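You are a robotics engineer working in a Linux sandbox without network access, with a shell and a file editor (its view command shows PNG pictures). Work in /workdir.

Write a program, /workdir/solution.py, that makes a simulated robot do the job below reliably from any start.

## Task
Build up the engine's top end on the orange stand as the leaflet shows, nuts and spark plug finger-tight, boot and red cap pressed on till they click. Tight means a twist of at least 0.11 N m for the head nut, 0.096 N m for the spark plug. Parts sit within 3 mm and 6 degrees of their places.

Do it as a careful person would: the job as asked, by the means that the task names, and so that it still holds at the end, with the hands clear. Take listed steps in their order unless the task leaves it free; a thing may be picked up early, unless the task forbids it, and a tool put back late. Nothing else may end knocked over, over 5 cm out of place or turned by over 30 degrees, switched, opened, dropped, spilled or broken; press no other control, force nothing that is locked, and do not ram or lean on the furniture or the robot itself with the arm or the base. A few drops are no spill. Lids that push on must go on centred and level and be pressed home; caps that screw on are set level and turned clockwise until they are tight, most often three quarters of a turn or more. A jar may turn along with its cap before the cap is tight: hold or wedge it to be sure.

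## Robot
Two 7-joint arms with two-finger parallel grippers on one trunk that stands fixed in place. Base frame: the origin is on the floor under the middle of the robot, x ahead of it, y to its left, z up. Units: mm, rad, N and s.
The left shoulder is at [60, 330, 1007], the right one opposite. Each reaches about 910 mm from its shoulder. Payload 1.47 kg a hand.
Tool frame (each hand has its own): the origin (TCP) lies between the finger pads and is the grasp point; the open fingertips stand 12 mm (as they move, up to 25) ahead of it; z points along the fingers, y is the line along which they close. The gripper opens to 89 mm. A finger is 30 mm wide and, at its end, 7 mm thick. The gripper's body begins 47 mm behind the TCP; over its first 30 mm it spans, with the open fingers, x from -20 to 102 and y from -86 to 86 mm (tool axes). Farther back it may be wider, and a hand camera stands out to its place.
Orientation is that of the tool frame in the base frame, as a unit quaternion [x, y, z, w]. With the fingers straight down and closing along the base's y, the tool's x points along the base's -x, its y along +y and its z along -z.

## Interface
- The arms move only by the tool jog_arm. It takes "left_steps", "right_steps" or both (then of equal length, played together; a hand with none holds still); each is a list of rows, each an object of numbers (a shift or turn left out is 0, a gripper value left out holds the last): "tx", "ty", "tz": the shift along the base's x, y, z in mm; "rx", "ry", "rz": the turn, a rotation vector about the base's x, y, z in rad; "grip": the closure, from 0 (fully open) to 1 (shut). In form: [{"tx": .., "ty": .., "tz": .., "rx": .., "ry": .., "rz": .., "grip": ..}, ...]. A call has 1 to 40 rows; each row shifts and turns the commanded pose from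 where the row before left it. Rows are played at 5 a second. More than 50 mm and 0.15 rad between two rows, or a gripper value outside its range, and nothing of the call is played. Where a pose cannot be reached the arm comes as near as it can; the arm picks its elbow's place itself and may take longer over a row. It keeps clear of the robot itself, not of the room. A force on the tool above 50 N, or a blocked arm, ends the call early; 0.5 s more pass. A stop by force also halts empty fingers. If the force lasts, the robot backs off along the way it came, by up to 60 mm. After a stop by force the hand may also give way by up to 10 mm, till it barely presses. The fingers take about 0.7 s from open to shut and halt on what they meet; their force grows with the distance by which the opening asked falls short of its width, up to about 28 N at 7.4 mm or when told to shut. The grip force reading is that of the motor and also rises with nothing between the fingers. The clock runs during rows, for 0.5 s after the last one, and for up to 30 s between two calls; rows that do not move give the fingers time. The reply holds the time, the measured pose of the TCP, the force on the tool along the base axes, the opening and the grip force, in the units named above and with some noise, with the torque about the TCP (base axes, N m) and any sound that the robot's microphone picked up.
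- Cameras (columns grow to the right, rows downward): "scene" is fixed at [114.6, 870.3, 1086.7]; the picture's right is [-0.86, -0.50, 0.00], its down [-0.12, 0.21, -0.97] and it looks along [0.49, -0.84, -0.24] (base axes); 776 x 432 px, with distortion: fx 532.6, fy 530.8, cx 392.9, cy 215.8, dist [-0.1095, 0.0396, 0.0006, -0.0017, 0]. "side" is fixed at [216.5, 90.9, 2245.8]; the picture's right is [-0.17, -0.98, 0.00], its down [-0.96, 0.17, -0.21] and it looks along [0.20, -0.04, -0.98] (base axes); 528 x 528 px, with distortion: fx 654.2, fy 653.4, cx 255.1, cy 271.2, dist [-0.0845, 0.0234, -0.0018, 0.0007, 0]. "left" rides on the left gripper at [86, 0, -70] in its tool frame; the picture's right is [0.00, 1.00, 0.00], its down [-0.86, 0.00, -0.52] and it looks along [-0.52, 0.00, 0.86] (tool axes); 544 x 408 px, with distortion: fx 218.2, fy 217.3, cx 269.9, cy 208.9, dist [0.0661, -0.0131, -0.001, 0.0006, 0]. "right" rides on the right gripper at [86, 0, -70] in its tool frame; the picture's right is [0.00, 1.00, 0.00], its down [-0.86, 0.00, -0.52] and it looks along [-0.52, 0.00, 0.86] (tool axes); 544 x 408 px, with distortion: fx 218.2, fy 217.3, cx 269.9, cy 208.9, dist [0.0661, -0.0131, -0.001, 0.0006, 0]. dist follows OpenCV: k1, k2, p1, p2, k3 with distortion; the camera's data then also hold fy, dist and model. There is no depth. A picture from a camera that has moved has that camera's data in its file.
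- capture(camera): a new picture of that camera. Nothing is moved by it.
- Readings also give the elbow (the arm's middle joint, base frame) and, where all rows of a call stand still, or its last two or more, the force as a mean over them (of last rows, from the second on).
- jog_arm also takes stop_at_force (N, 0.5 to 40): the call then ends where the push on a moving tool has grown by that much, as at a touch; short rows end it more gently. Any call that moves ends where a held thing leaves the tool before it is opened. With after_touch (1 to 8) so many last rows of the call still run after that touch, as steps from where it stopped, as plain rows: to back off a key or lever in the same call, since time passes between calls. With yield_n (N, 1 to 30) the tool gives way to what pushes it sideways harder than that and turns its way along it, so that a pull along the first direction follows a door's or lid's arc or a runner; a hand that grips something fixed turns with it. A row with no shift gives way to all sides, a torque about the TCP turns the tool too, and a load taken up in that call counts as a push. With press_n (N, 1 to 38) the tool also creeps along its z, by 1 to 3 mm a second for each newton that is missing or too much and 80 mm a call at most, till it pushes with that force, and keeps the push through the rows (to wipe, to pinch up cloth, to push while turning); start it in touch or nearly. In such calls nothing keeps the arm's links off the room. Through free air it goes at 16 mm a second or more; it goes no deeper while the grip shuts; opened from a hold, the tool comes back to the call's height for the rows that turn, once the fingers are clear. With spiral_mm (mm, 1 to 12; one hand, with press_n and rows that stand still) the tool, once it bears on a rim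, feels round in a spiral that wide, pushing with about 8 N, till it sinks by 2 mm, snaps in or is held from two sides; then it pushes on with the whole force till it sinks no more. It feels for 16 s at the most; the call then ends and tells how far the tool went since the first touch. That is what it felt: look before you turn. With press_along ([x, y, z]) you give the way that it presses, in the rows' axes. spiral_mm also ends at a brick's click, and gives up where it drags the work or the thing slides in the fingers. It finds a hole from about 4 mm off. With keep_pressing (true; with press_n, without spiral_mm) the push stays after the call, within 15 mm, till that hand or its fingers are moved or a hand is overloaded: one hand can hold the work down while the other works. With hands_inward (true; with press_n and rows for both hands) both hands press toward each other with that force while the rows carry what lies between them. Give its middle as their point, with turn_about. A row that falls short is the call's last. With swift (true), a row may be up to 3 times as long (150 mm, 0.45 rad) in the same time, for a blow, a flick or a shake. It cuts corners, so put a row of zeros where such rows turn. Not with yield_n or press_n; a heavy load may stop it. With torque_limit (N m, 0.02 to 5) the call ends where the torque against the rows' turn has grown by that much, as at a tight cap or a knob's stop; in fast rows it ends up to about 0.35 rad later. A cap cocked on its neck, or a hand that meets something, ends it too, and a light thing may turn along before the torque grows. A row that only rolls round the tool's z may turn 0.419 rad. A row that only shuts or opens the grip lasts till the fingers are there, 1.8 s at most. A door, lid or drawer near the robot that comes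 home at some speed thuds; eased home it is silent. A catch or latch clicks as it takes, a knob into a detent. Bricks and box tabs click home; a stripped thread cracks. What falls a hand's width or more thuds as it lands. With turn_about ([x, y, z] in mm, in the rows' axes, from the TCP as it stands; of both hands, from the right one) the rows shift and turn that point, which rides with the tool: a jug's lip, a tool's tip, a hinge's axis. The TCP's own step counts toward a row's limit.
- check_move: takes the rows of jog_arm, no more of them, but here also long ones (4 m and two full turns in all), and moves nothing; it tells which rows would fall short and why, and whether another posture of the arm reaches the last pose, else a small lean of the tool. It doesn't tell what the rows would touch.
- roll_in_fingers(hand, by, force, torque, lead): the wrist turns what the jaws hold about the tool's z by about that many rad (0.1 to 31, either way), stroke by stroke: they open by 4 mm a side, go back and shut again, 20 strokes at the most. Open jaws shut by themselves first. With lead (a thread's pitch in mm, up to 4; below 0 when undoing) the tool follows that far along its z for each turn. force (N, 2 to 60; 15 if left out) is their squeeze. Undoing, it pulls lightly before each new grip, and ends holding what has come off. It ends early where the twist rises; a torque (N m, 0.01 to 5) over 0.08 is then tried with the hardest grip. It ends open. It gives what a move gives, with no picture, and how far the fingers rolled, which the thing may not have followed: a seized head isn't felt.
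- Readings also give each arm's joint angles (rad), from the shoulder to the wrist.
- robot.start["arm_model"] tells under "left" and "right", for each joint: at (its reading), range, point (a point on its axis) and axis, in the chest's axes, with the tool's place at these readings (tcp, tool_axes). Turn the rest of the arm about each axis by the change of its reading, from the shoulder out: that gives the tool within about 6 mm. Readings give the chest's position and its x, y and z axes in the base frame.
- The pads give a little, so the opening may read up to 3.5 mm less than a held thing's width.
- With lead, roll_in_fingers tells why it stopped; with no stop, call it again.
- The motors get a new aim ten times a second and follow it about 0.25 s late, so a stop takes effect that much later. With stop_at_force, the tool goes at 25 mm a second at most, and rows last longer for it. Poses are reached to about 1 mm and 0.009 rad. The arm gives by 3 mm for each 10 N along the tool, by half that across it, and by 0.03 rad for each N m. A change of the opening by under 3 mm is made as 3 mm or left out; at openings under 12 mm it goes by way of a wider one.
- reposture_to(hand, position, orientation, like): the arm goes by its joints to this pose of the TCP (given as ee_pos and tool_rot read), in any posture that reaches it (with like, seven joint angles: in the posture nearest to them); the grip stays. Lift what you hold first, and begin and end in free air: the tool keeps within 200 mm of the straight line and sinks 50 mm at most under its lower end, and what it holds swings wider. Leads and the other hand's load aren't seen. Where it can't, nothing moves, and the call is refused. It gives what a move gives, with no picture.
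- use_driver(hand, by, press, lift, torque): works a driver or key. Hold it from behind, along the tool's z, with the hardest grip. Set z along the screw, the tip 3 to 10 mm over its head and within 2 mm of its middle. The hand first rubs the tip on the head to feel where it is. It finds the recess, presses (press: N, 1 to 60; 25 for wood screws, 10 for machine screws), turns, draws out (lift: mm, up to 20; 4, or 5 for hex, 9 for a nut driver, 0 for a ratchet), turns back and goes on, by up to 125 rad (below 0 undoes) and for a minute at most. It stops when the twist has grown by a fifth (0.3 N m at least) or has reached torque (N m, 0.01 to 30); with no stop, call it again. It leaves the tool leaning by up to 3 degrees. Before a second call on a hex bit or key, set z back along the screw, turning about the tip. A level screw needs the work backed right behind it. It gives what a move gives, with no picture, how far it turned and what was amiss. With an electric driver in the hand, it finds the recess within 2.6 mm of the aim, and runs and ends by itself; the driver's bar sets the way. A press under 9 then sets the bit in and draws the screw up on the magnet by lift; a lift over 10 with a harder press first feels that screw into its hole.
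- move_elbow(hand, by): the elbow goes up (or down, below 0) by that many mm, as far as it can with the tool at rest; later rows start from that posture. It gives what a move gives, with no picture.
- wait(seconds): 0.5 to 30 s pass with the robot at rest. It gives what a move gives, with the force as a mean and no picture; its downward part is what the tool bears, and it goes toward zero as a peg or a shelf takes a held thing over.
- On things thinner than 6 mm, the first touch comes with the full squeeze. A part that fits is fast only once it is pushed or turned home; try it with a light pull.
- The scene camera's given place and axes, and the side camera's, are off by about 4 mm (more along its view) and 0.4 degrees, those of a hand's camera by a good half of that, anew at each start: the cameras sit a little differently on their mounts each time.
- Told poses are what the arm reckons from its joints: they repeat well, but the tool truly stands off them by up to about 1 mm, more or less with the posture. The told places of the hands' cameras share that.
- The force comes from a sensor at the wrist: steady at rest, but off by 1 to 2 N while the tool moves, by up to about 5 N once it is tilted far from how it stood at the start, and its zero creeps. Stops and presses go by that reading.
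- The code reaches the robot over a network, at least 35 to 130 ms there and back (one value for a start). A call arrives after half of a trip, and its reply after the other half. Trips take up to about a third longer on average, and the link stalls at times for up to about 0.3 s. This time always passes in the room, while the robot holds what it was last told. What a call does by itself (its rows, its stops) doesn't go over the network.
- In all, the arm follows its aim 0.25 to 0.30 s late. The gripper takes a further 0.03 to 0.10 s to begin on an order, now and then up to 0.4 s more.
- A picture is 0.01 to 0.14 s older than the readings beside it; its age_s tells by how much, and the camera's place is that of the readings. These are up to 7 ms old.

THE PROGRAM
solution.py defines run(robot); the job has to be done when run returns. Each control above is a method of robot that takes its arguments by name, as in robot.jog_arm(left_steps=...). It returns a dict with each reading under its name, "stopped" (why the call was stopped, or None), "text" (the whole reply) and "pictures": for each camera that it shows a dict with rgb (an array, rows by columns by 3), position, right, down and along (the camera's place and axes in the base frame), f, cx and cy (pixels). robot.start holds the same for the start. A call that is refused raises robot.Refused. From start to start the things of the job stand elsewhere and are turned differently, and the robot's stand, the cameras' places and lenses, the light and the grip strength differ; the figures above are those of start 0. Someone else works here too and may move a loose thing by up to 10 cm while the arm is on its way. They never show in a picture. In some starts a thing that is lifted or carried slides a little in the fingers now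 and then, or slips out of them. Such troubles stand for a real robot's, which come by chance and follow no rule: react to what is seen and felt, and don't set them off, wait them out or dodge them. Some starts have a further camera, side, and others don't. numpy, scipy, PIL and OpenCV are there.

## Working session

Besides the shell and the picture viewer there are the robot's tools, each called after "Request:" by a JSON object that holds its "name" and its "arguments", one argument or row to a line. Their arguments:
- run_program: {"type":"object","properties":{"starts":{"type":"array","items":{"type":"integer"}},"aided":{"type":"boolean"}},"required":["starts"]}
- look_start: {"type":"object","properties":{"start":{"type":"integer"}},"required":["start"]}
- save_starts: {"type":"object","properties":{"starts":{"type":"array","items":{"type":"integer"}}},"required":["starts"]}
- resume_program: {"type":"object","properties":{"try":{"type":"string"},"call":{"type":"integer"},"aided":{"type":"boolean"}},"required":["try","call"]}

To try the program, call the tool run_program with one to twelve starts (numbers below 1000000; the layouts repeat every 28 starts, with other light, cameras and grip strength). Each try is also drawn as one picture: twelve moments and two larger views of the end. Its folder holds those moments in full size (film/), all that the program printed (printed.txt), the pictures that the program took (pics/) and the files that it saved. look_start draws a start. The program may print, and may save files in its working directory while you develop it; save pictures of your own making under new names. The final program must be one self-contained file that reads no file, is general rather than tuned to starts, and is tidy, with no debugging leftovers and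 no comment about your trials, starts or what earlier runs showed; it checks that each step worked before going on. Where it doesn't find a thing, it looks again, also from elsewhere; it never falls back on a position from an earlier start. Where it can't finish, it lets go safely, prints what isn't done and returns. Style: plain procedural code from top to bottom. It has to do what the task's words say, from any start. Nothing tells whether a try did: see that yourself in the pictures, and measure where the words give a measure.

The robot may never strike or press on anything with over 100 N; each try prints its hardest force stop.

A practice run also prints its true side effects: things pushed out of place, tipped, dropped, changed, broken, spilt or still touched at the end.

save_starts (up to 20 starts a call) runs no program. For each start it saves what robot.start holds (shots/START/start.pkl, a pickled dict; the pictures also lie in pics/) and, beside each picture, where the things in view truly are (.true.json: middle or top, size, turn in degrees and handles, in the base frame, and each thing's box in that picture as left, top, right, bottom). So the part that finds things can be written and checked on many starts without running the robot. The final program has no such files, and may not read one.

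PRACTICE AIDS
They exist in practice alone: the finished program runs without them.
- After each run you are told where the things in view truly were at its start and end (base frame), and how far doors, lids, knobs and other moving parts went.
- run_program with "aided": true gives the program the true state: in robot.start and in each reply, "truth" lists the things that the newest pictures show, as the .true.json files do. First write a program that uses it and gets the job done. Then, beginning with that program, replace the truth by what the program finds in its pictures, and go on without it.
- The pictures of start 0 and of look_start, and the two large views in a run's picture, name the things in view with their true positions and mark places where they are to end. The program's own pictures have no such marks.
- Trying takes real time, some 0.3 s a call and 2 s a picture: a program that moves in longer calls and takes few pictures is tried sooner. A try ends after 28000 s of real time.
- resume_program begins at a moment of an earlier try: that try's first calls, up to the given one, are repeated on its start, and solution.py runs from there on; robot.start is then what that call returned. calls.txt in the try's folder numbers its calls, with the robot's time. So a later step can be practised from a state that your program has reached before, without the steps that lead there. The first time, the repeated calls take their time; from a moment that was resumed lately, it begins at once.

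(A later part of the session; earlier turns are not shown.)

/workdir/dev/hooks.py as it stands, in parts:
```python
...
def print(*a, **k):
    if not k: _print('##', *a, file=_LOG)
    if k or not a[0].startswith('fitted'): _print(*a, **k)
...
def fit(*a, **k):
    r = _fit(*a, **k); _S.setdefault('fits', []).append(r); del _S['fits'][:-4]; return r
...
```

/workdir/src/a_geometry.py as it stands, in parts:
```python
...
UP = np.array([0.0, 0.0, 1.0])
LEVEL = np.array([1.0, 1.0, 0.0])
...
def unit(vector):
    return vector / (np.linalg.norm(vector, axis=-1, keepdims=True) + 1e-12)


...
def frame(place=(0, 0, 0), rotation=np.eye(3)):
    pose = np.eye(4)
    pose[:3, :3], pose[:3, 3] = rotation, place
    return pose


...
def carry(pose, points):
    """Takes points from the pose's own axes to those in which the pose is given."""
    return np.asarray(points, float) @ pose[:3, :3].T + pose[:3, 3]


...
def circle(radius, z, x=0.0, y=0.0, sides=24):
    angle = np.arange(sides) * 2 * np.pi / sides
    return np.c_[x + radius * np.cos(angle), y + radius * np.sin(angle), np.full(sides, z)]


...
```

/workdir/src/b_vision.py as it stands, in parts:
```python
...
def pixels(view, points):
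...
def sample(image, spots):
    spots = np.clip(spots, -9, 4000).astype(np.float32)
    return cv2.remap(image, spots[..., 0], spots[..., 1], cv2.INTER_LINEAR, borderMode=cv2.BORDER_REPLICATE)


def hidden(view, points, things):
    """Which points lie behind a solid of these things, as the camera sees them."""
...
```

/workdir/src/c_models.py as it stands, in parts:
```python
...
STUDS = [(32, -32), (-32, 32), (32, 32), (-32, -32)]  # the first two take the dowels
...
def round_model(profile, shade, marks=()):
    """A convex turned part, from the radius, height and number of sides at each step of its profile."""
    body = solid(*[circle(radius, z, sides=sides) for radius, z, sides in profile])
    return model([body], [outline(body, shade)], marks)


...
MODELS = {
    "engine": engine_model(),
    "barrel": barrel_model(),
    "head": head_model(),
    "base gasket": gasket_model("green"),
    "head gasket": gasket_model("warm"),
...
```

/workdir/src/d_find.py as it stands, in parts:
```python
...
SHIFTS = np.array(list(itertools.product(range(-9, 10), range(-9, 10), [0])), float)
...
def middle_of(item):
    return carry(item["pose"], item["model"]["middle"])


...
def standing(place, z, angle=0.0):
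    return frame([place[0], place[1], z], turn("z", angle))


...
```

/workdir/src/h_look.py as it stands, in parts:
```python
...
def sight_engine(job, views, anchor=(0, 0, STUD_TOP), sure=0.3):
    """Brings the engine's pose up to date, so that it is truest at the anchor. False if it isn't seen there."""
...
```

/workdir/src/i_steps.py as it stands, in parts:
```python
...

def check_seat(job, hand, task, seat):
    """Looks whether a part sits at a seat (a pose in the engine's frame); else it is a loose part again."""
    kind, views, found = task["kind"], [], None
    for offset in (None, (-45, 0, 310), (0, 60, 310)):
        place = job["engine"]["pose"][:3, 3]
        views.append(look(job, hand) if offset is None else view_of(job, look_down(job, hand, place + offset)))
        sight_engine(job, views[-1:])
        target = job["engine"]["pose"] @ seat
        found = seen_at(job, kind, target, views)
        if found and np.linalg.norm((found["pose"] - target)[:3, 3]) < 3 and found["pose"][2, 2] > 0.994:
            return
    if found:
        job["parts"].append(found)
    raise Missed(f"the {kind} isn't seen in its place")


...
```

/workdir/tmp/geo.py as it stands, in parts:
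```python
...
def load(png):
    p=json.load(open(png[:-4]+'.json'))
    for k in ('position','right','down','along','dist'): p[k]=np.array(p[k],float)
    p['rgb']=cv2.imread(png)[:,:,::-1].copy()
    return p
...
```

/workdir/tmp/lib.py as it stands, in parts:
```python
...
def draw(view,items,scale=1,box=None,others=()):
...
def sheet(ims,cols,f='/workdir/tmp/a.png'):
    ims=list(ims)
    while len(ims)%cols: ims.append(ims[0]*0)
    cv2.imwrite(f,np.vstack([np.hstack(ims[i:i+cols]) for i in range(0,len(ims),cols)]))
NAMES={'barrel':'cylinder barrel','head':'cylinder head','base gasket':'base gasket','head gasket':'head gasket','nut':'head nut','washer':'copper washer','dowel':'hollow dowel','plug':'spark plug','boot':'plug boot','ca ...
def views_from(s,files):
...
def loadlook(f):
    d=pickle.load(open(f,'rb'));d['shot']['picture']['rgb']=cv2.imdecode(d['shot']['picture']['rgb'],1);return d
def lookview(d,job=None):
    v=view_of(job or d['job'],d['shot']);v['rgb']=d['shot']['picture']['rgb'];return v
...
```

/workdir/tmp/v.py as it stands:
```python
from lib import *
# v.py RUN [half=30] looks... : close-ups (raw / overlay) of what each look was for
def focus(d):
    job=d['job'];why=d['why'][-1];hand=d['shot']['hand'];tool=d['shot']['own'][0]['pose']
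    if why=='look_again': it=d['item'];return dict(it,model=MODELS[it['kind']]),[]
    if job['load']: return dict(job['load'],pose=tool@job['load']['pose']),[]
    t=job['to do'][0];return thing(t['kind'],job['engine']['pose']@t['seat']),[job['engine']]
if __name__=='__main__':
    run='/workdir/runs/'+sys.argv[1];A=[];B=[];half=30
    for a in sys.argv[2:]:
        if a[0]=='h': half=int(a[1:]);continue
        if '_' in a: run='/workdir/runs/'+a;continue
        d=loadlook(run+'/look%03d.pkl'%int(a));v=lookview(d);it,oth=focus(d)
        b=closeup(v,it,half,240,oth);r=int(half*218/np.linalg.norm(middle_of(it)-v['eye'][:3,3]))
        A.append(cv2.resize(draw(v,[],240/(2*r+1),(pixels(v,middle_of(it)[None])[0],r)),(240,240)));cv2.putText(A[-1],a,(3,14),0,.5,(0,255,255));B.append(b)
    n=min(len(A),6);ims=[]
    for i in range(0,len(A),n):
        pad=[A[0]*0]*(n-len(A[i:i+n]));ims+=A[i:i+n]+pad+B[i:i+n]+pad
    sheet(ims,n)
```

```bash
cd /workdir; cat > tmp/lg <<'EOF'
#!/bin/bash
# lg RUN [from-pattern] [to-pattern]: compact log
sed -n "/${2:-SURVEY}/,/${3:-ZZZZ}/p" /workdir/runs/$1/log.txt | awk '/^ *lower to/{L=1} /^ *lowered/{L=0} /^ *look [0-9]/{k=$2;next} /^    [a-z ]+ [01]\.[0-9][0-9] \[/{next} /^ *\.[0-9]/{if(!L && $0!~/stopped|heard/)next} /^ *plan/{if($0!~/None/)next} /^ *engine/{if($2>0.55)next} /^ *(again|load|seen)/{$1="#"k" "$1} {print}' | sed -E 's/ J \[[^]]*\]//; s/ +/ /g; s/stopped in row ([0-9]+) \((left|right) hand\)/@\1/; s/the (left|right) tool went since the first touch:/went/; s/it sank and bears again, or is held from two sides/SANK/; s/\[ /[/g; s/ \]/]/g' | cut -c1-${W:-170}
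EOF
chmod +x tmp/lg; for s in 2 4 6; do tmp/lg 016_start$s; done
```

```text
 SURVEY [687.7 84.3 739.9] az-79.1 tilt0.0 41.1
 SLIDE_STAND
 STEP 0 cap t 72.2 real 120
#14 again cap 0.74 [432. 332.8 753.1] az-6.0 tilt14.0 d [0.4 0.2 0.1]
#15 again cap 0.66 [431.8 332.8 753.1] az-10.7 tilt18.5 d [-0.2 0. 0.1]
## the cap can't be put down as it is held; trying again
 LAY_DOWN
 .92 l j7 [436.6 -169.8 781.2] ln18 tw8 F [-0.3, 0.2, 0.1] Mz 0.0 op 33.1 @7: FORCE
#16 again cap 0.89 [441.7 -171.4 756.7] az1.4 tilt0.0 d [3.7 1.6 -0.]
#17 again cap 0.81 [440.1 -171.6 754.] az7.1 tilt6.0 d [-1.6 -0.2 -2.7]
#18 load 0.45>0.65 d [-0.1 0.2 -0.8] a6.5 taken [589. 75.1 831.3]
#19 load 0.71>0.71 d [-0.5 -0.1 0.6] a1.6 [590.9 75.5 831.4]
 lower to 831.1 drop 0.0
 .128 r j5 [592.7 74.2 829.6] ln0 tw141 F [0.0, 0.2, 0.9] Mz 0.0 op 30.7 @5: FORCE
 .135 r j3 [593.2 74.1 826.2] ln0 tw141 F [-0.6, -0.4, 1.5] Mz 0.02 op 30.7 went [0.2, -0.3, -3.1] | heard: snap | @3: SANK
 lowered True
#20 seen cap ['0.91/1.00', '0.32/1.00'] (array([0.3, 0.4, -2.2]), 'az-77.0 tilt2.3')
## fitted: cap
 STEP 1 dowel t 137.1 real 242
#21 again dowel 0.62 [544.3 283.8 756.9] az-0.7 tilt0.0 d [48.3 38.3 0.4] T[544. 283. 757.] y159 t0
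#22 again dowel 0.59 [544.4 283.6 756.9] az2.6 tilt0.0 d [0.1 -0.3 0.] T[544. 283. 757.] y159 t0
#23 again dowel 0.52 [544.4 283.3 756.9] az3.2 tilt0.0 d [0. -0.3 -0.] T[544. 283. 757.] y159 t0
#24 load 0.22>0.26 d [1.1 -0. -0.8] a2.8 [636.6 52.6 922.3] T[637. 52. 922.] y155 t1
 lower to 838.2 drop 58.6
 .168 l j12 [636. 53.1 895.9] ln0 tw-6 F [-0.5, 0.0, 0.1] Mz 0.0 op 12.0 
 lowered True
#25 seen dowel ['0.66/0.32', '0.44/0.56'] (array([-0. , -0.3, -0.8]), 'az-76.4 tilt0.2') T[637. 53. 816.] y163 t0
## fitted: dowel
 STEP 2 dowel t 170.2 real 291
#26 again dowel 0.65 [514.9 489.7 756.9] az1.0 tilt0.0 d [0.5 -0. 0.4] T[515. 489. 757.] y26 t0
#27 again dowel 0.57 [514.7 489.7 756.9] az0.9 tilt0.0 d [-0.2 -0. 0.] T[515. 489. 757.] y26 t0
#28 load 0.37>0.40 d [-0.4 -0.1 0.4] a1.5 [683.3 130.7 922.4] T[684. 131. 923.] y38 t0
 lower to 833.3 drop 63.5
 .195 l j11 [684.2 130.7 896.4] ln0 tw1 F [0.1, -0.3, 0.2] Mz 0.0 op 11.5 
 lowered True
#29 seen dowel ['0.53/0.29', '0.56/0.59'] (array([0.2, -0.1, 6.3]), 'az-76.4 tilt1.5') T[683. 131. 816.] y42 t0
#30 seen dowel ['0.57/0.32', '0.45/0.38'] (array([-0.1, -0.1, 0.2]), 'az-76.4 tilt0.8') T[683. 131. 816.] y42 t0
## fitted: dowel
 STEP 3 base gasket t 199.7 real 339
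#31 again base gasket 0.82 [664.6 417.4 757.4] az90.2 tilt0.5 d [-0.3 -0.3 0.3] T[665. 417. 758.] y-90 t0
#32 again base gasket 0.82 [664.7 417.4 757.7] az90.3 tilt0.2 d [0.1 0. 0.2] T[665. 417. 758.] y-90 t0
#33 load 0.71>0.75 d [-0.3 0.1 -0.] a0.3 taken [659.9 92.2 916.1] T[660. 92. 915.] y-77 t1
 lower to 825.6 drop 4.9
 .224 l j26 [659.2 91.8 833.3] ln0 tw35 F [-1.3, 0.4, -0.6] Mz 0.0 op 85.9 @25: FORCE
 .225 l j3 [659.4 91.7 833.8] ln0 tw35 F [0.1, -0.8, 0.0] Mz 0.02 op 85.9 @1: FORCE
 .243 l j3 [656.9 91.6 829.] ln1 tw35 F [-2.1, -0.2, 7.2] Mz 0.06 op 85.9 went [-2.7, -0.6, -0.4]
 lowered True
#34 seen base gasket ['0.67/0.60', '0.67/0.61'] (array([-0.3, 0.2, 4.8]), 'az-75.7 tilt1.5') T[658. 92. 817.] y-77 t0
#35 seen base gasket ['0.74/0.71', '0.63/0.72'] (array([-0.9, -0.2, 0.8]), 'az-76.5 tilt1.1') T[658. 92. 817.] y-77 t0
## fitted: base gasket
 STEP 4 barrel t 248.9 real 468
#36 again barrel 0.85 [625.6 254.5 778.8] az-4.7 tilt0.3 d [-0.9 -0.2 0.2] T[632. 254. 779.] y-5 t0
#37 again barrel 0.81 [625.6 254.5 779.2] az-4.7 tilt0.3 d [0.1 0. 0.5] T[632. 254. 779.] y-5 t0
#38 load 0.22>0.59 d [1.4 -0.8 -0.4] a2.8 taken [660.5 91.7 946.5] T[663. 87. 945.] y-76 t1
 lower to 885.0 drop 0.0
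 .269 l j25 [627. 86.2 976.3] ln2 tw-55 F [-0.3, -0.6, -4.1] Mz 0.01 op 26.9 @4: FORCE
 .270 l j24 [627. 86.4 976.3] ln2 tw-55 F [0.0, -0.8, -3.8] Mz 0.01 op 26.9 @3: FORCE
 .283 l j3 [625.8 83.9 896.] ln2 tw-53 F [0.7, 0.1, -5.1] Mz -0.01 op 26.9 went [-1.1, -2.3, -80.1]
 .284 l j4 [626. 83.8 893.6] ln2 tw-53 F [0.8, -0.2, -4.2] Mz -0.02 op 26.9 @3: FORCE
 .285 l j3 [626. 83.7 893.5] ln2 tw-53 F [1.2, -0.2, -4.0] Mz -0.02 op 26.9 @3: FORCE
 .292 l j3 [626.6 84.2 887.] ln2 tw-53 F [1.1, -0.1, -2.4] Mz 0.06 op 26.9 went [0.4, 0.4, -6.6] | @3: SANK
 lowered True
 engine 0.31 [659.2 93.2 739.9] az-76.1 tilt0.0 raw [659.4 93.2 740.1] az-76.1 tilt0.1
#39 seen barrel ['0.76/0.85', '0.55/0.86'] (array([0. , -0.6, 1.4]), 'az-76.7 tilt0.2') T[660. 86. 847.] y-77 t0
## fitted: barrel
## stopped: partial test
## not done: dowel, dowel, head gasket, head, washer, washer, washer, washer, nut, nut, nut, nut, plug, boot
 SURVEY [562.5 110.8 741.1] az-179.8 tilt0.0 41.1
 STEP 0 cap t 41.1 real 80
#12 again cap 0.74 [408.8 318.1 756.2] az4.4 tilt1.9 d [0.7 0.2 -0.5]
#13 again cap 0.91 [455.8 359.7 757.8] az1.6 tilt0.0 d [47. 41.6 1.7]
#14 again cap 0.91 [454.9 361.5 755.7] az-0.4 tilt2.1 d [-0.9 1.8 -2.1]
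#15 again cap 0.91 [454.9 361.4 755.7] az0.7 tilt2.4 d [-0. -0.1 -0.1]
#16 load 0.64>0.68 d [-0.9 -0.1 1.5] a4.2 [563. 183.5 831.6]
 lower to 833.5 drop 0.0
 .83 l j5 [562.8 182.5 841.1] ln2 tw-73 F [-0.3, 0.6, 0.3] Mz -0.01 op 30.8 @4: FORCE
 .86 l j3 [562.7 183.5 827.8] ln2 tw-73 F [-0.3, 1.2, 1.5] Mz -0.01 op 30.8 went [-0.3, 1.1, -13.2] | heard: snap | @3: SANK
 lowered True
#17 seen cap ['0.89/1.00', '0.36/1.00'] (array([0.2, 0.1, -2.1]), 'az-179.9 tilt0.9')
## fitted: cap
 STEP 1 dowel t 88.9 real 158
#18 again dowel 0.50 [459.2 298.8 756.6] az-0.9 tilt0.8 d [0.1 0.3 -0.2] T[460. 298. 757.] y-177 t0
#19 again dowel 0.33 [459.2 298.8 755.6] az0.7 tilt1.1 d [-0. -0.1 -1.] T[460. 298. 757.] y-177 t0
#20 load 0.18>0.33 d [-1.4 -0.2 0.4] a1.6 taken [529.7 142.7 923.9] T[532. 142. 926.] y-178 t1
 lower to 837.5 drop 60.4
 .112 l j12 [532.1 142.4 931.2] ln2 tw6 F [-1.4, 0.6, 1.4] Mz -0.01 op 12.1 @5: FORCE
 .114 l j9 [531.7 142.5 924.6] ln2 tw6 F [0.3, 0.5, 0.0] Mz 0.0 op 12.1 @4: FORCE
 .114 l j7 [531.7 142.4 924.2] ln2 tw6 F [-0.4, 0.4, -0.1] Mz -0.02 op 12.1 @2: FORCE
 .127 l j3 [531.7 142.3 878.3] ln3 tw7 F [-4.6, 1.5, 2.3] Mz 0.01 op 12.1 
 lowered True
#21 seen dowel ['0.50/0.35', '0.32/0.56'] (array([-0. , -0.3, -0.5]), 'az-179.8 tilt0.5') T[531. 142. 816.] y169 t0
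## fitted: dowel
 STEP 2 dowel t 130.0 real 237
#22 again dowel 0.53 [520.3 296.6 756.5] az-1.2 tilt1.1 d [0.3 0.1 -0.5] T[521. 296. 757.] y-128 t0
#23 again dowel 0.50 [520.3 296.9 756.4] az-4.3 tilt1.2 d [-0. 0.3 -0.1] T[521. 296. 757.] y-128 t0
#24 load 0.29>0.40 d [-1. -0.1 0.7] a4.0 taken [594. 80.1 923.] T[596. 79. 925.] y-139 t1
 lower to 836.2 drop 61.8
 .150 l j11 [597.4 77.8 932.5] ln3 tw-5 F [0.2, 0.4, 1.1] Mz 0.0 op 12.1 @4: FORCE
 .151 l j9 [597.6 77.5 932.5] ln3 tw-5 F [0.2, 0.1, 0.7] Mz -0.01 op 12.1 @3: FORCE
 .162 l j3 [595.6 79.3 860.7] ln3 tw-5 F [-2.4, 2.3, 8.3] Mz -0.01 op 12.1 went [-2.3, 1.8, -71.5]
 lowered True
#25 seen dowel ['0.42/0.34', '0.33/0.58'] (array([-0.1, -0.3, -0.2]), 'az-179.6 tilt0.7') T[595. 78. 816.] y-134 t0
## fitted: dowel
 STEP 3 base gasket t 164.8 real 298
#26 again base gasket 0.76 [614.2 467.7 756.7] az-0.1 tilt0.7 d [-0.3 0.5 0.2] T[615. 467. 758.] y-90 t0
#27 again base gasket 0.77 [614.1 467.7 757.4] az-0.2 tilt0.5 d [-0.1 0. 0.7] T[615. 467. 758.] y-90 t0
#28 load 0.59>0.65 d [0.7 -0.2 -0.4] a0.5 taken [564.1 110.7 916.7] T[564. 110. 916.] y-90 t1
 lower to 825.1 drop 6.7
 .188 l j26 [561.6 111. 829.6] ln0 tw24 F [-1.9, 0.8, 1.7] Mz -0.07 op 86.0 @26: FORCE
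 lowered True
#29 seen base gasket ['0.70/0.60', '0.53/0.63'] (array([-0.5, 0.1, 0.6]), 'az179.8 tilt0.6') T[562. 111. 817.] y-90 t0
## fitted: base gasket
 STEP 4 barrel t 190.7 real 343
#30 again barrel 0.69 [651.1 287.3 778.7] az-154.1 tilt0.5 d [0. 0.1 0.1] T[646. 285. 779.] y-154 t0
#31 again barrel 0.64 [651.1 287.2 778.9] az-154.0 tilt0.8 d [0. -0.1 0.2] T[646. 285. 779.] y-154 t0
#32 load 0.11>0.55 d [1. 1.3 -1.2] a2.1 taken [563.5 109.6 947.5] T[557. 108. 946.] y180 t1
 lower to 885.3 drop 0.0
 .211 l j25 [561.1 143.6 976.] ln2 tw22 F [-0.4, 0.2, -4.6] Mz 0.0 op 26.8 @3: FORCE
 .212 l j24 [560.5 143.8 975.7] ln2 tw21 F [-0.6, -0.1, -4.4] Mz -0.02 op 26.8 @2: FORCE
 .222 l j3 [563.1 143.6 895.3] ln2 tw21 F [-0.2, 0.1, -5.8] Mz -0.01 op 26.8 went [1.4, 0.6, -80.4]
 .223 l j4 [562.4 144.1 886.1] ln2 tw21 F [0.1, 0.0, -5.0] Mz -0.02 op 26.8 @4: FORCE
 lowered True
 engine 0.21 [562. 111.2 741.1] az179.9 tilt0.0 raw [562.9 111.2 740.8] az-179.7 tilt0.1
#33 seen barrel ['0.68/0.85', '0.36/0.85'] (array([-0.1, 0.3, -0.5]), 'az-179.6 tilt0.3') T[557. 110. 847.] y-179 t0
## fitted: barrel
## stopped: partial test
## not done: dowel, dowel, head gasket, head, washer, washer, washer, washer, nut, nut, nut, nut, plug, boot
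 SURVEY [611.2 113.4 739.7] az-87.4 tilt0.0 41.1
 STEP 0 cap t 41.1 real 76
#12 again cap 0.66 [478.6 257.4 753.3] az8.3 tilt18.9 d [-0.6 0.2 0.3]
#13 again cap 0.91 [479. 257.4 754.3] az7.3 tilt34.3 d [0.3 -0. 1.]
 plan cap None
#14 again cap 0.93 [479.6 257.1 754.5] az-90.0 tilt37.3 d [0.6 -0.3 0.2]
#15 again cap 0.92 [479.4 257.2 754.] az10.5 tilt36.9 d [-0.1 0.1 -0.5]
#16 load 0.70>0.76 d [-0.5 0.2 1.1] a0.4 [538.9 110.4 830.9]
 lower to 833.3 drop 0.0
 .86 l j6 [534.9 112. 841.9] ln36 tw-3 F [-0.7, -0.4, -0.1] Mz 0.01 op 30.7 @4: FORCE
 .89 l j3 [534.1 111.9 831.7] ln37 tw-3 F [1.1, -0.2, -0.4] Mz -0.04 op 30.7 went [-0.4, -0.1, -9.9] | heard: snap | @3: SANK
 lowered True
#17 seen cap ['0.98/1.00', '0.98/1.00'] (array([0.2, -0. , -0.4]), 'az-87.7 tilt0.8')
## fitted: cap
 STEP 1 dowel t 90.8 real 152
#18 again dowel 0.65 [406.6 270.8 756.7] az-0.1 tilt0.0 d [1.2 0.4 -0.5] T[406. 271. 757.] y14 t0
#19 again dowel 0.49 [405.9 270.8 756.7] az1.5 tilt0.0 d [-0.7 0.1 0.] T[406. 271. 757.] y14 t0
#20 load 0.27>0.36 d [-0.4 0.3 -0.3] a1.9 [580.6 79.9 922.2] T[581. 81. 923.] y45 t0
 lower to 834.6 drop 62.0
 .118 r j11 [581.5 79.1 932.6] ln0 tw-5 F [-0.6, -0.6, 0.5] Mz 0.01 op 11.5 @4: FORCE
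 .119 r j10 [581.4 78.9 932.5] ln0 tw-6 F [-0.6, -0.3, 0.3] Mz 0.0 op 11.5 @3: FORCE
 .126 r j3 [580.4 77.9 862.] ln0 tw-6 F [-0.9, -0.6, 1.4] Mz 0.01 op 11.5 went [-1.2, -1.2, -70.6] | @3: SANK
 lowered True
#21 seen dowel ['0.65/0.33', '0.36/0.49'] (array([-0. , 0.2, -0.4]), 'az-87.6 tilt0.1') T[581. 79. 816.] y40 t0
## fitted: dowel
 STEP 2 dowel t 129.3 real 232
#22 again dowel 0.61 [428.2 470.5 756.7] az-1.1 tilt0.0 d [0.2 0.4 0.3] T[429. 471. 757.] y146 t0
#23 again dowel 0.59 [427.5 470.6 755.4] az-1.2 tilt1.2 d [-0.7 0. -1.3] T[429. 471. 757.] y146 t0
#24 load 0.25>0.24 d [-0.3 -0.1 -0.1] a0.0 [643.7 145.4 923.2] T[645. 145. 925.] y134 t1
 lower to 834.0 drop 62.6
 .155 l j11 [641.1 146.5 896.] ln1 tw5 F [0.1, -0.5, 0.4] Mz 0.0 op 11.5 
 lowered True
#25 seen dowel ['0.64/0.35', '0.54/0.59'] (array([-0.2, -0.1, 0.4]), 'az-87.5 tilt0.5') T[642. 146. 816.] y129 t0
## fitted: dowel
 STEP 3 base gasket t 157.5 real 276
#26 again base gasket 0.88 [530. 509.8 754.8] az96.8 tilt6.2 d [-0.4 0.4 0.1] T[531. 510. 755.] y-173 t6
#27 again base gasket 0.87 [530.4 510. 754.8] az96.9 tilt6.1 d [0.4 0.2 0.] T[531. 510. 755.] y-173 t6
#28 load 0.61>0.65 d [-0.1 0.3 0.2] a0.6 taken [610.6 113.3 915.5] T[611. 113. 915.] y-178 t1
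 lower to 826.1 drop 17.3
 .183 l j20 [602.3 112.5 848.3] ln8 tw25 F [-0.2, -0.2, 0.5] Mz -0.02 op 86.1 @20: FORCE
 .184 l j2 [602.4 112.9 847.8] ln8 tw24 F [-0.5, -0.8, 0.1] Mz -0.06 op 86.1 @2: FORCE
 .188 l j3 [601.2 113.7 833.9] ln7 tw23 F [-0.2, -0.4, 1.3] Mz -0.03 op 86.1 went [-1.0, 0.6, -8.5] | @3: SANK
 lowered True
#29 seen base gasket ['0.55/0.59', '0.64/0.63'] (array([-1.5, 0.6, 5.3]), 'az-88.6 tilt2.2') T[610. 113. 821.] y-180 t5
#30 seen base gasket ['0.54/0.70', '0.61/0.72'] (array([-1.5, 0.3, 5.8]), 'az-88.6 tilt0.4') T[610. 113. 821.] y-180 t5
#31 seen base gasket ['0.61/0.70', '0.62/0.72'] (array([-1.3, 0.4, 5.9]), 'az-88.7 tilt0.8') T[610. 113. 821.] y-180 t5
## the base gasket isn't seen in its place; trying again
#32 again base gasket 0.63 [608.8 113.6 821.9] az-88.9 tilt1.3 d [-0.9 -0.3 -0.3] T[610. 113. 821.] y-180 t5
#33 again base gasket 0.62 [608.9 113.7 821.6] az-88.3 tilt1.8 d [0.1 0.1 -0.3] T[610. 113. 821.] y-180 t5
#34 load 0.33>0.74 d [0.1 -0.3 1.] a3.6 taken [611.6 113.1 914.9] T[612. 113. 915.] y-178 t4
 lower to 826.4 drop 12.1
 .216 l j22 [609.1 112.3 836.7] ln4 tw24 F [0.1, 0.0, 0.4] Mz -0.01 op 86.1 
 lowered True
#35 seen base gasket ['0.76/0.62', '0.57/0.65'] (array([0.1, 0.2, -0.1]), 'az-87.4 tilt0.1') T[612. 113. 817.] y-177 t0
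## fitted: base gasket
 STEP 4 barrel t 218.6 real 390
#36 again barrel 0.75 [577.3 375.9 778.7] az-60.4 tilt0.1 d [0.1 0.2 -0.1] T[581. 371. 779.] y-60 t0
#37 again barrel 0.79 [577.1 375.5 778.8] az-60.2 tilt0.2 d [-0.3 -0.5 0.1] T[581. 371. 779.] y-60 t0
#38 again barrel 0.75 [577.3 375.7 778.7] az-60.3 tilt0.1 d [0.3 0.2 -0.] T[581. 371. 779.] y-60 t0
#39 again barrel 0.78 [577.1 375.5 778.8] az-60.2 tilt0.2 d [-0.2 -0.1 0.1] T[581. 371. 779.] y-60 t0
#40 again barrel 0.75 [577.3 376. 778.7] az-60.3 tilt0.3 d [0.3 0.4 -0.1] T[581. 371. 779.] y-60 t0
#41 again barrel 0.55 [577.3 375.8 778.8] az-60.3 tilt0.2 d [-0. -0.1 0.1] T[581. 371. 779.] y-60 t0
#42 load 0.18>0.56 d [0.6 1.4 -0.] a2.2 taken [610.7 111.2 944.9] T[611. 103. 945.] y-88 t1
 lower to 884.9 drop 0.0
 .245 l j25 [607.8 145.7 975.7] ln2 tw23 F [0.3, -0.3, -4.5] Mz 0.0 op 26.9 @4: FORCE
 .246 l j24 [607.6 145.9 975.7] ln2 tw23 F [-0.2, -0.6, -4.7] Mz -0.02 op 26.9 @2: FORCE
 .258 l j3 [608.7 146.7 895.4] ln1 tw21 F [-0.1, -0.4, -6.0] Mz -0.01 op 26.9 went [1.2, 0.7, -80.2]
 .259 l j4 [609.3 146.6 892.7] ln1 tw21 F [0.1, -0.6, -5.8] Mz 0.0 op 26.9 @3: FORCE
 .260 l j3 [609. 146.4 891.9] ln1 tw21 F [-0.1, -0.8, -6.1] Mz 0.01 op 26.9 @3: FORCE
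 .277 l j3 [610. 146.9 886.4] ln1 tw20 F [4.5, -1.3, 2.9] Mz 0.07 op 26.9 went [0.1, 0.6, 0.0]
 lowered True
 engine 0.22 [610.1 113.4 739.7] az-87.3 tilt0.0 raw [611. 113.8 739.5] az-87.8 tilt0.0
#43 seen barrel ['0.74/0.86', '0.34/0.86'] (array([0.1, 0.9, 0.2]), 'az-88.3 tilt0.4') T[612. 108. 847.] y-88 t0
## fitted: barrel
## stopped: partial test
## not done: dowel, dowel, head gasket, head, washer, washer, washer, washer, nut, nut, nut, nut, plug, boot
```

```bash
cd /workdir/tmp; cat > d1.py <<'EOF'
from lib import *
A=[]
for f in sorted(glob.glob('/workdir/runs/016_start*/look*.pkl')):
    d=pickle.load(open(f,'rb'));job=d['job']
    if job['to do'][0]['kind']!='dowel' or d['why'][-1] not in('line_up','check_seat'): continue
    d=loadlook(f);v=lookview(d);e=job['engine'];M=MODELS['engine']
    e=dict(e,model=dict(e['model'],edges=e['model']['edges'][1:]),pose=frame(np.r_[e['pose'][:2,3],740],e['pose'][:3,:3]))
    job=dict(job,engine=e,bench=740,parts=[],load=None);sight_engine(job,[v],(0,0,84))
    out=[]
    for stud in STUDS[:2]:
        seat=e['pose']@frame((*stud,68));P=carry(seat,circle(5.1,16,sides=36));toward=unit((v['eye'][:3,3]-seat[:3,3])*LEVEL)
        P=P[unit((P-seat[:3,3])*LEVEL)@toward>.3];P=P[~hidden(v,P,[e]+v['own'])]
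        S=SHIFTS[np.linalg.norm(SHIFTS,axis=1)<=3]*.33
        val=sample(v['shades']['light'],pixels(v,P+S[:,None])).mean(1).max() if len(P) else -1
        tr=any(t['name']=='hollow dowel' and np.linalg.norm(t['centre']-seat[:3,3]-8*UP)<4 for t in d['truth'])
        out.append('%s %.2f n%d'%('Y' if tr else '-',val,len(P)))
        m=carry(seat,(0,0,12));r=int(14*218/np.linalg.norm(m-v['eye'][:3,3]));im=cv2.resize(draw(v,[],4,(pixels(v,m[None])[0],r)),(110,110));cv2.putText(im,out[-1][:6],(2,12),0,.45,(0,255,255));A.append(im)
sheet(A,12)
EOF
OMP_NUM_THREADS=1 python d1.py
```

```text
(no output)
```

View /workdir/tmp/a.png

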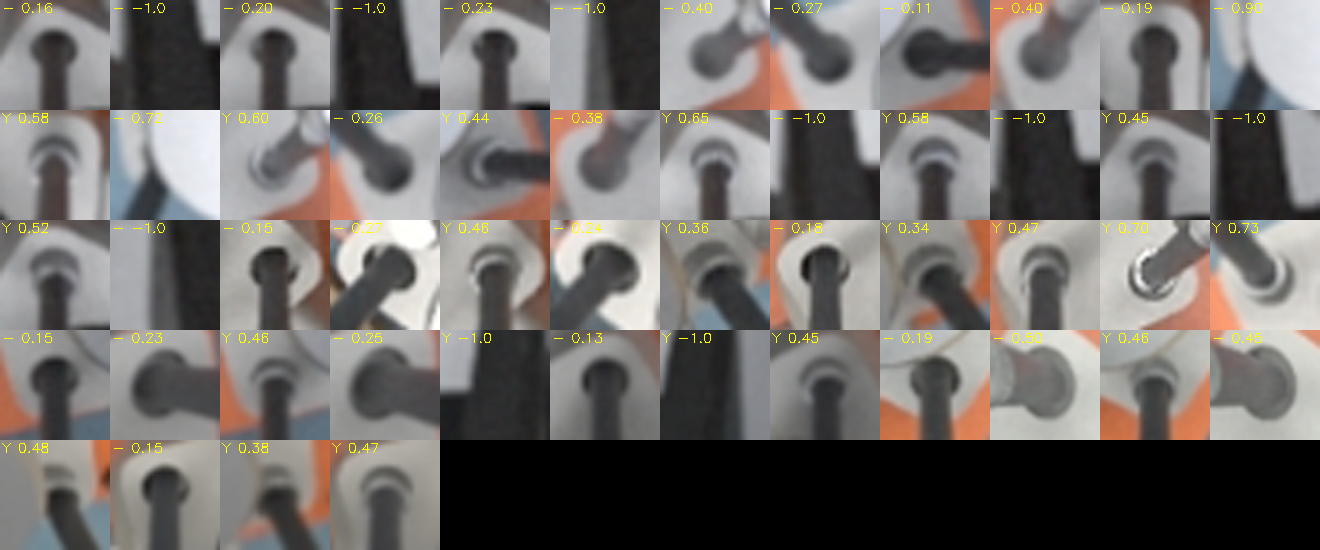

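```bash
cd /workdir/tmp; python v.py 016_start2 h32 14 15 17 18 016_start6 15 16; cp a.png b.png; python v.py 016_start2 h75 38 016_start4 32 016_start6 42 28 34 29; sed -n '/STEP 4/,/load/p' ../runs/016_start6/log.txt | grep plan; python -c "
import cv2,numpy as np;cv2.imwrite('a.png',np.vstack([cv2.imread('b.png'),cv2.imread('a.png')]))"
```

```text
  plan barrel left c0.1 [562.5 401.4 818. ] op41 w27
  plan barrel left c0.0 [592.  350.2 817.9] op41 w27
  plan barrel left c0.0 [562.3 401.1 818. ] op41 w27
  plan barrel left c0.0 [591.9 350.  818. ] op41 w27
  plan barrel left c0.0 [562.2 401.2 818. ] op41 w27
  plan barrel left c0.0 [562.5 401.6 818. ] op41 w27
  plan barrel left c0.0 [562.5 401.4 818.1] op41 w27
```

View /workdir/tmp/a.png

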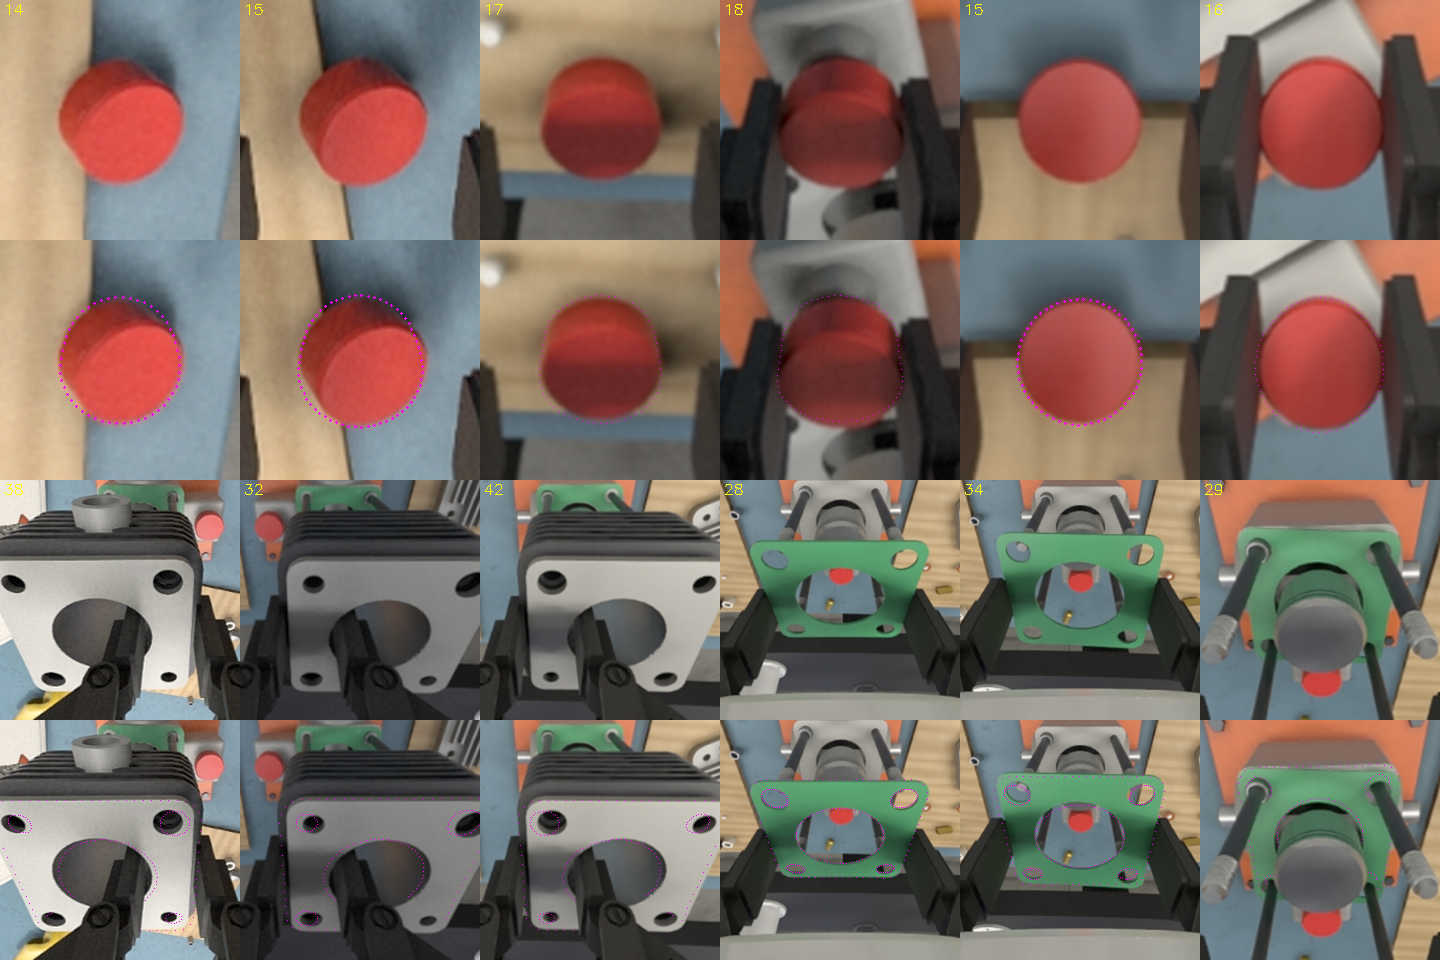

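```bash
cd /workdir/tmp; cat > t9.py <<'EOF'
from lib import *
S={}
for f in glob.glob('/workdir/shots/*/pics/*.true.json'):
    for t in json.load(open(f))['things']: S.setdefault(t['name'],[]).append(t)
for k,v in S.items(): print(k,len(v),v[0]['size'],sorted(set((round(t['centre'][2]),round(t['tilt'])) for t in v)))
import itertools
# radius / height of the cap from near views
for run,ls in (('016_start0',(14,15)),('016_start4',(14,15)),('016_start2',(16,17))):
    D=[loadlook('/workdir/runs/%s/look%03d.pkl'%(run,l)) for l in ls];V=[lookview(d) for d in D];p=middle_of(dict(D[1]['item'],model=MODELS['cap']))
    print(run,[(r,h,round(fit(round_model([(r,0,24),(r,h,24)],'warm'),standing(p,749),V,[3,3,.05,.1,.1,1],spans=(4,3,2,2))[1],2)) for r in (15,15.5) for h in (13,14,15,16)])
EOF
python t9.py
```

```text
crankcase 112 [150.0, 154.0, 167.0] [(823, 0)]
base gasket 112 [86.0, 86.0, 2.0] [(748, 9), (751, 12), (754, 5), (755, 6), (755, 7), (756, 2), (756, 7), (757, 8), (758, 0), (758, 10)]
cylinder barrel 112 [104.0, 92.0, 60.0] [(776, 9), (777, 8), (779, 0)]
hollow dowel 448 [12.0, 12.0, 16.0] [(746, 90), (748, 0), (757, 0)]
head gasket 112 [86.0, 86.0, 2.0] [(750, 10), (750, 11), (751, 11), (752, 11), (752, 12), (753, 12), (754, 9), (754, 12), (755, 6), (755, 7), (755, 9), (756, 7), (756, 12), (758, 0), (758, 9), (759, 2)]
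cylinder head 112 [94.0, 94.0, 26.0] [(762, 0), (762, 11)]
copper washer 444 [17.0, 17.0, 2.0] [(758, 0), (758, 1), (759, 7)]
head nut 340 [15.0, 13.0, 27.0] [(746, 90), (751, 118), (751, 120), (751, 122), (752, 68), (753, 59), (755, 90), (756, 90)]
016_start0 [(15, 13, np.float64(0.62)), (15, 14, np.float64(0.62)), (15, 15, np.float64(0.62)), (15, 16, np.float64(0.57)), (15.5, 13, np.float64(0.62)), (15.5, 14, np.float64(0.63)), (15.5, 15, np.float64(0.62)), (15.5, 16, np.float64(0.59))]
016_start4 [(15, 13, np.float64(0.96)), (15, 14, np.float64(0.95)), (15, 15, np.float64(0.9)), (15, 16, np.float64(0.84)), (15.5, 13, np.float64(0.95)), (15.5, 14, np.float64(0.96)), (15.5, 15, np.float64(0.92)), (15.5, 16, np.float64(0.84))]
016_start2 [(15, 13, np.float64(0.89)), (15, 14, np.float64(0.82)), (15, 15, np.float64(0.74)), (15, 16, np.float64(0.68)), (15.5, 13, np.float64(0.87)), (15.5, 14, np.float64(0.82)), (15.5, 15, np.float64(0.75)), (15.5, 16, np.float64(0.68))]
```

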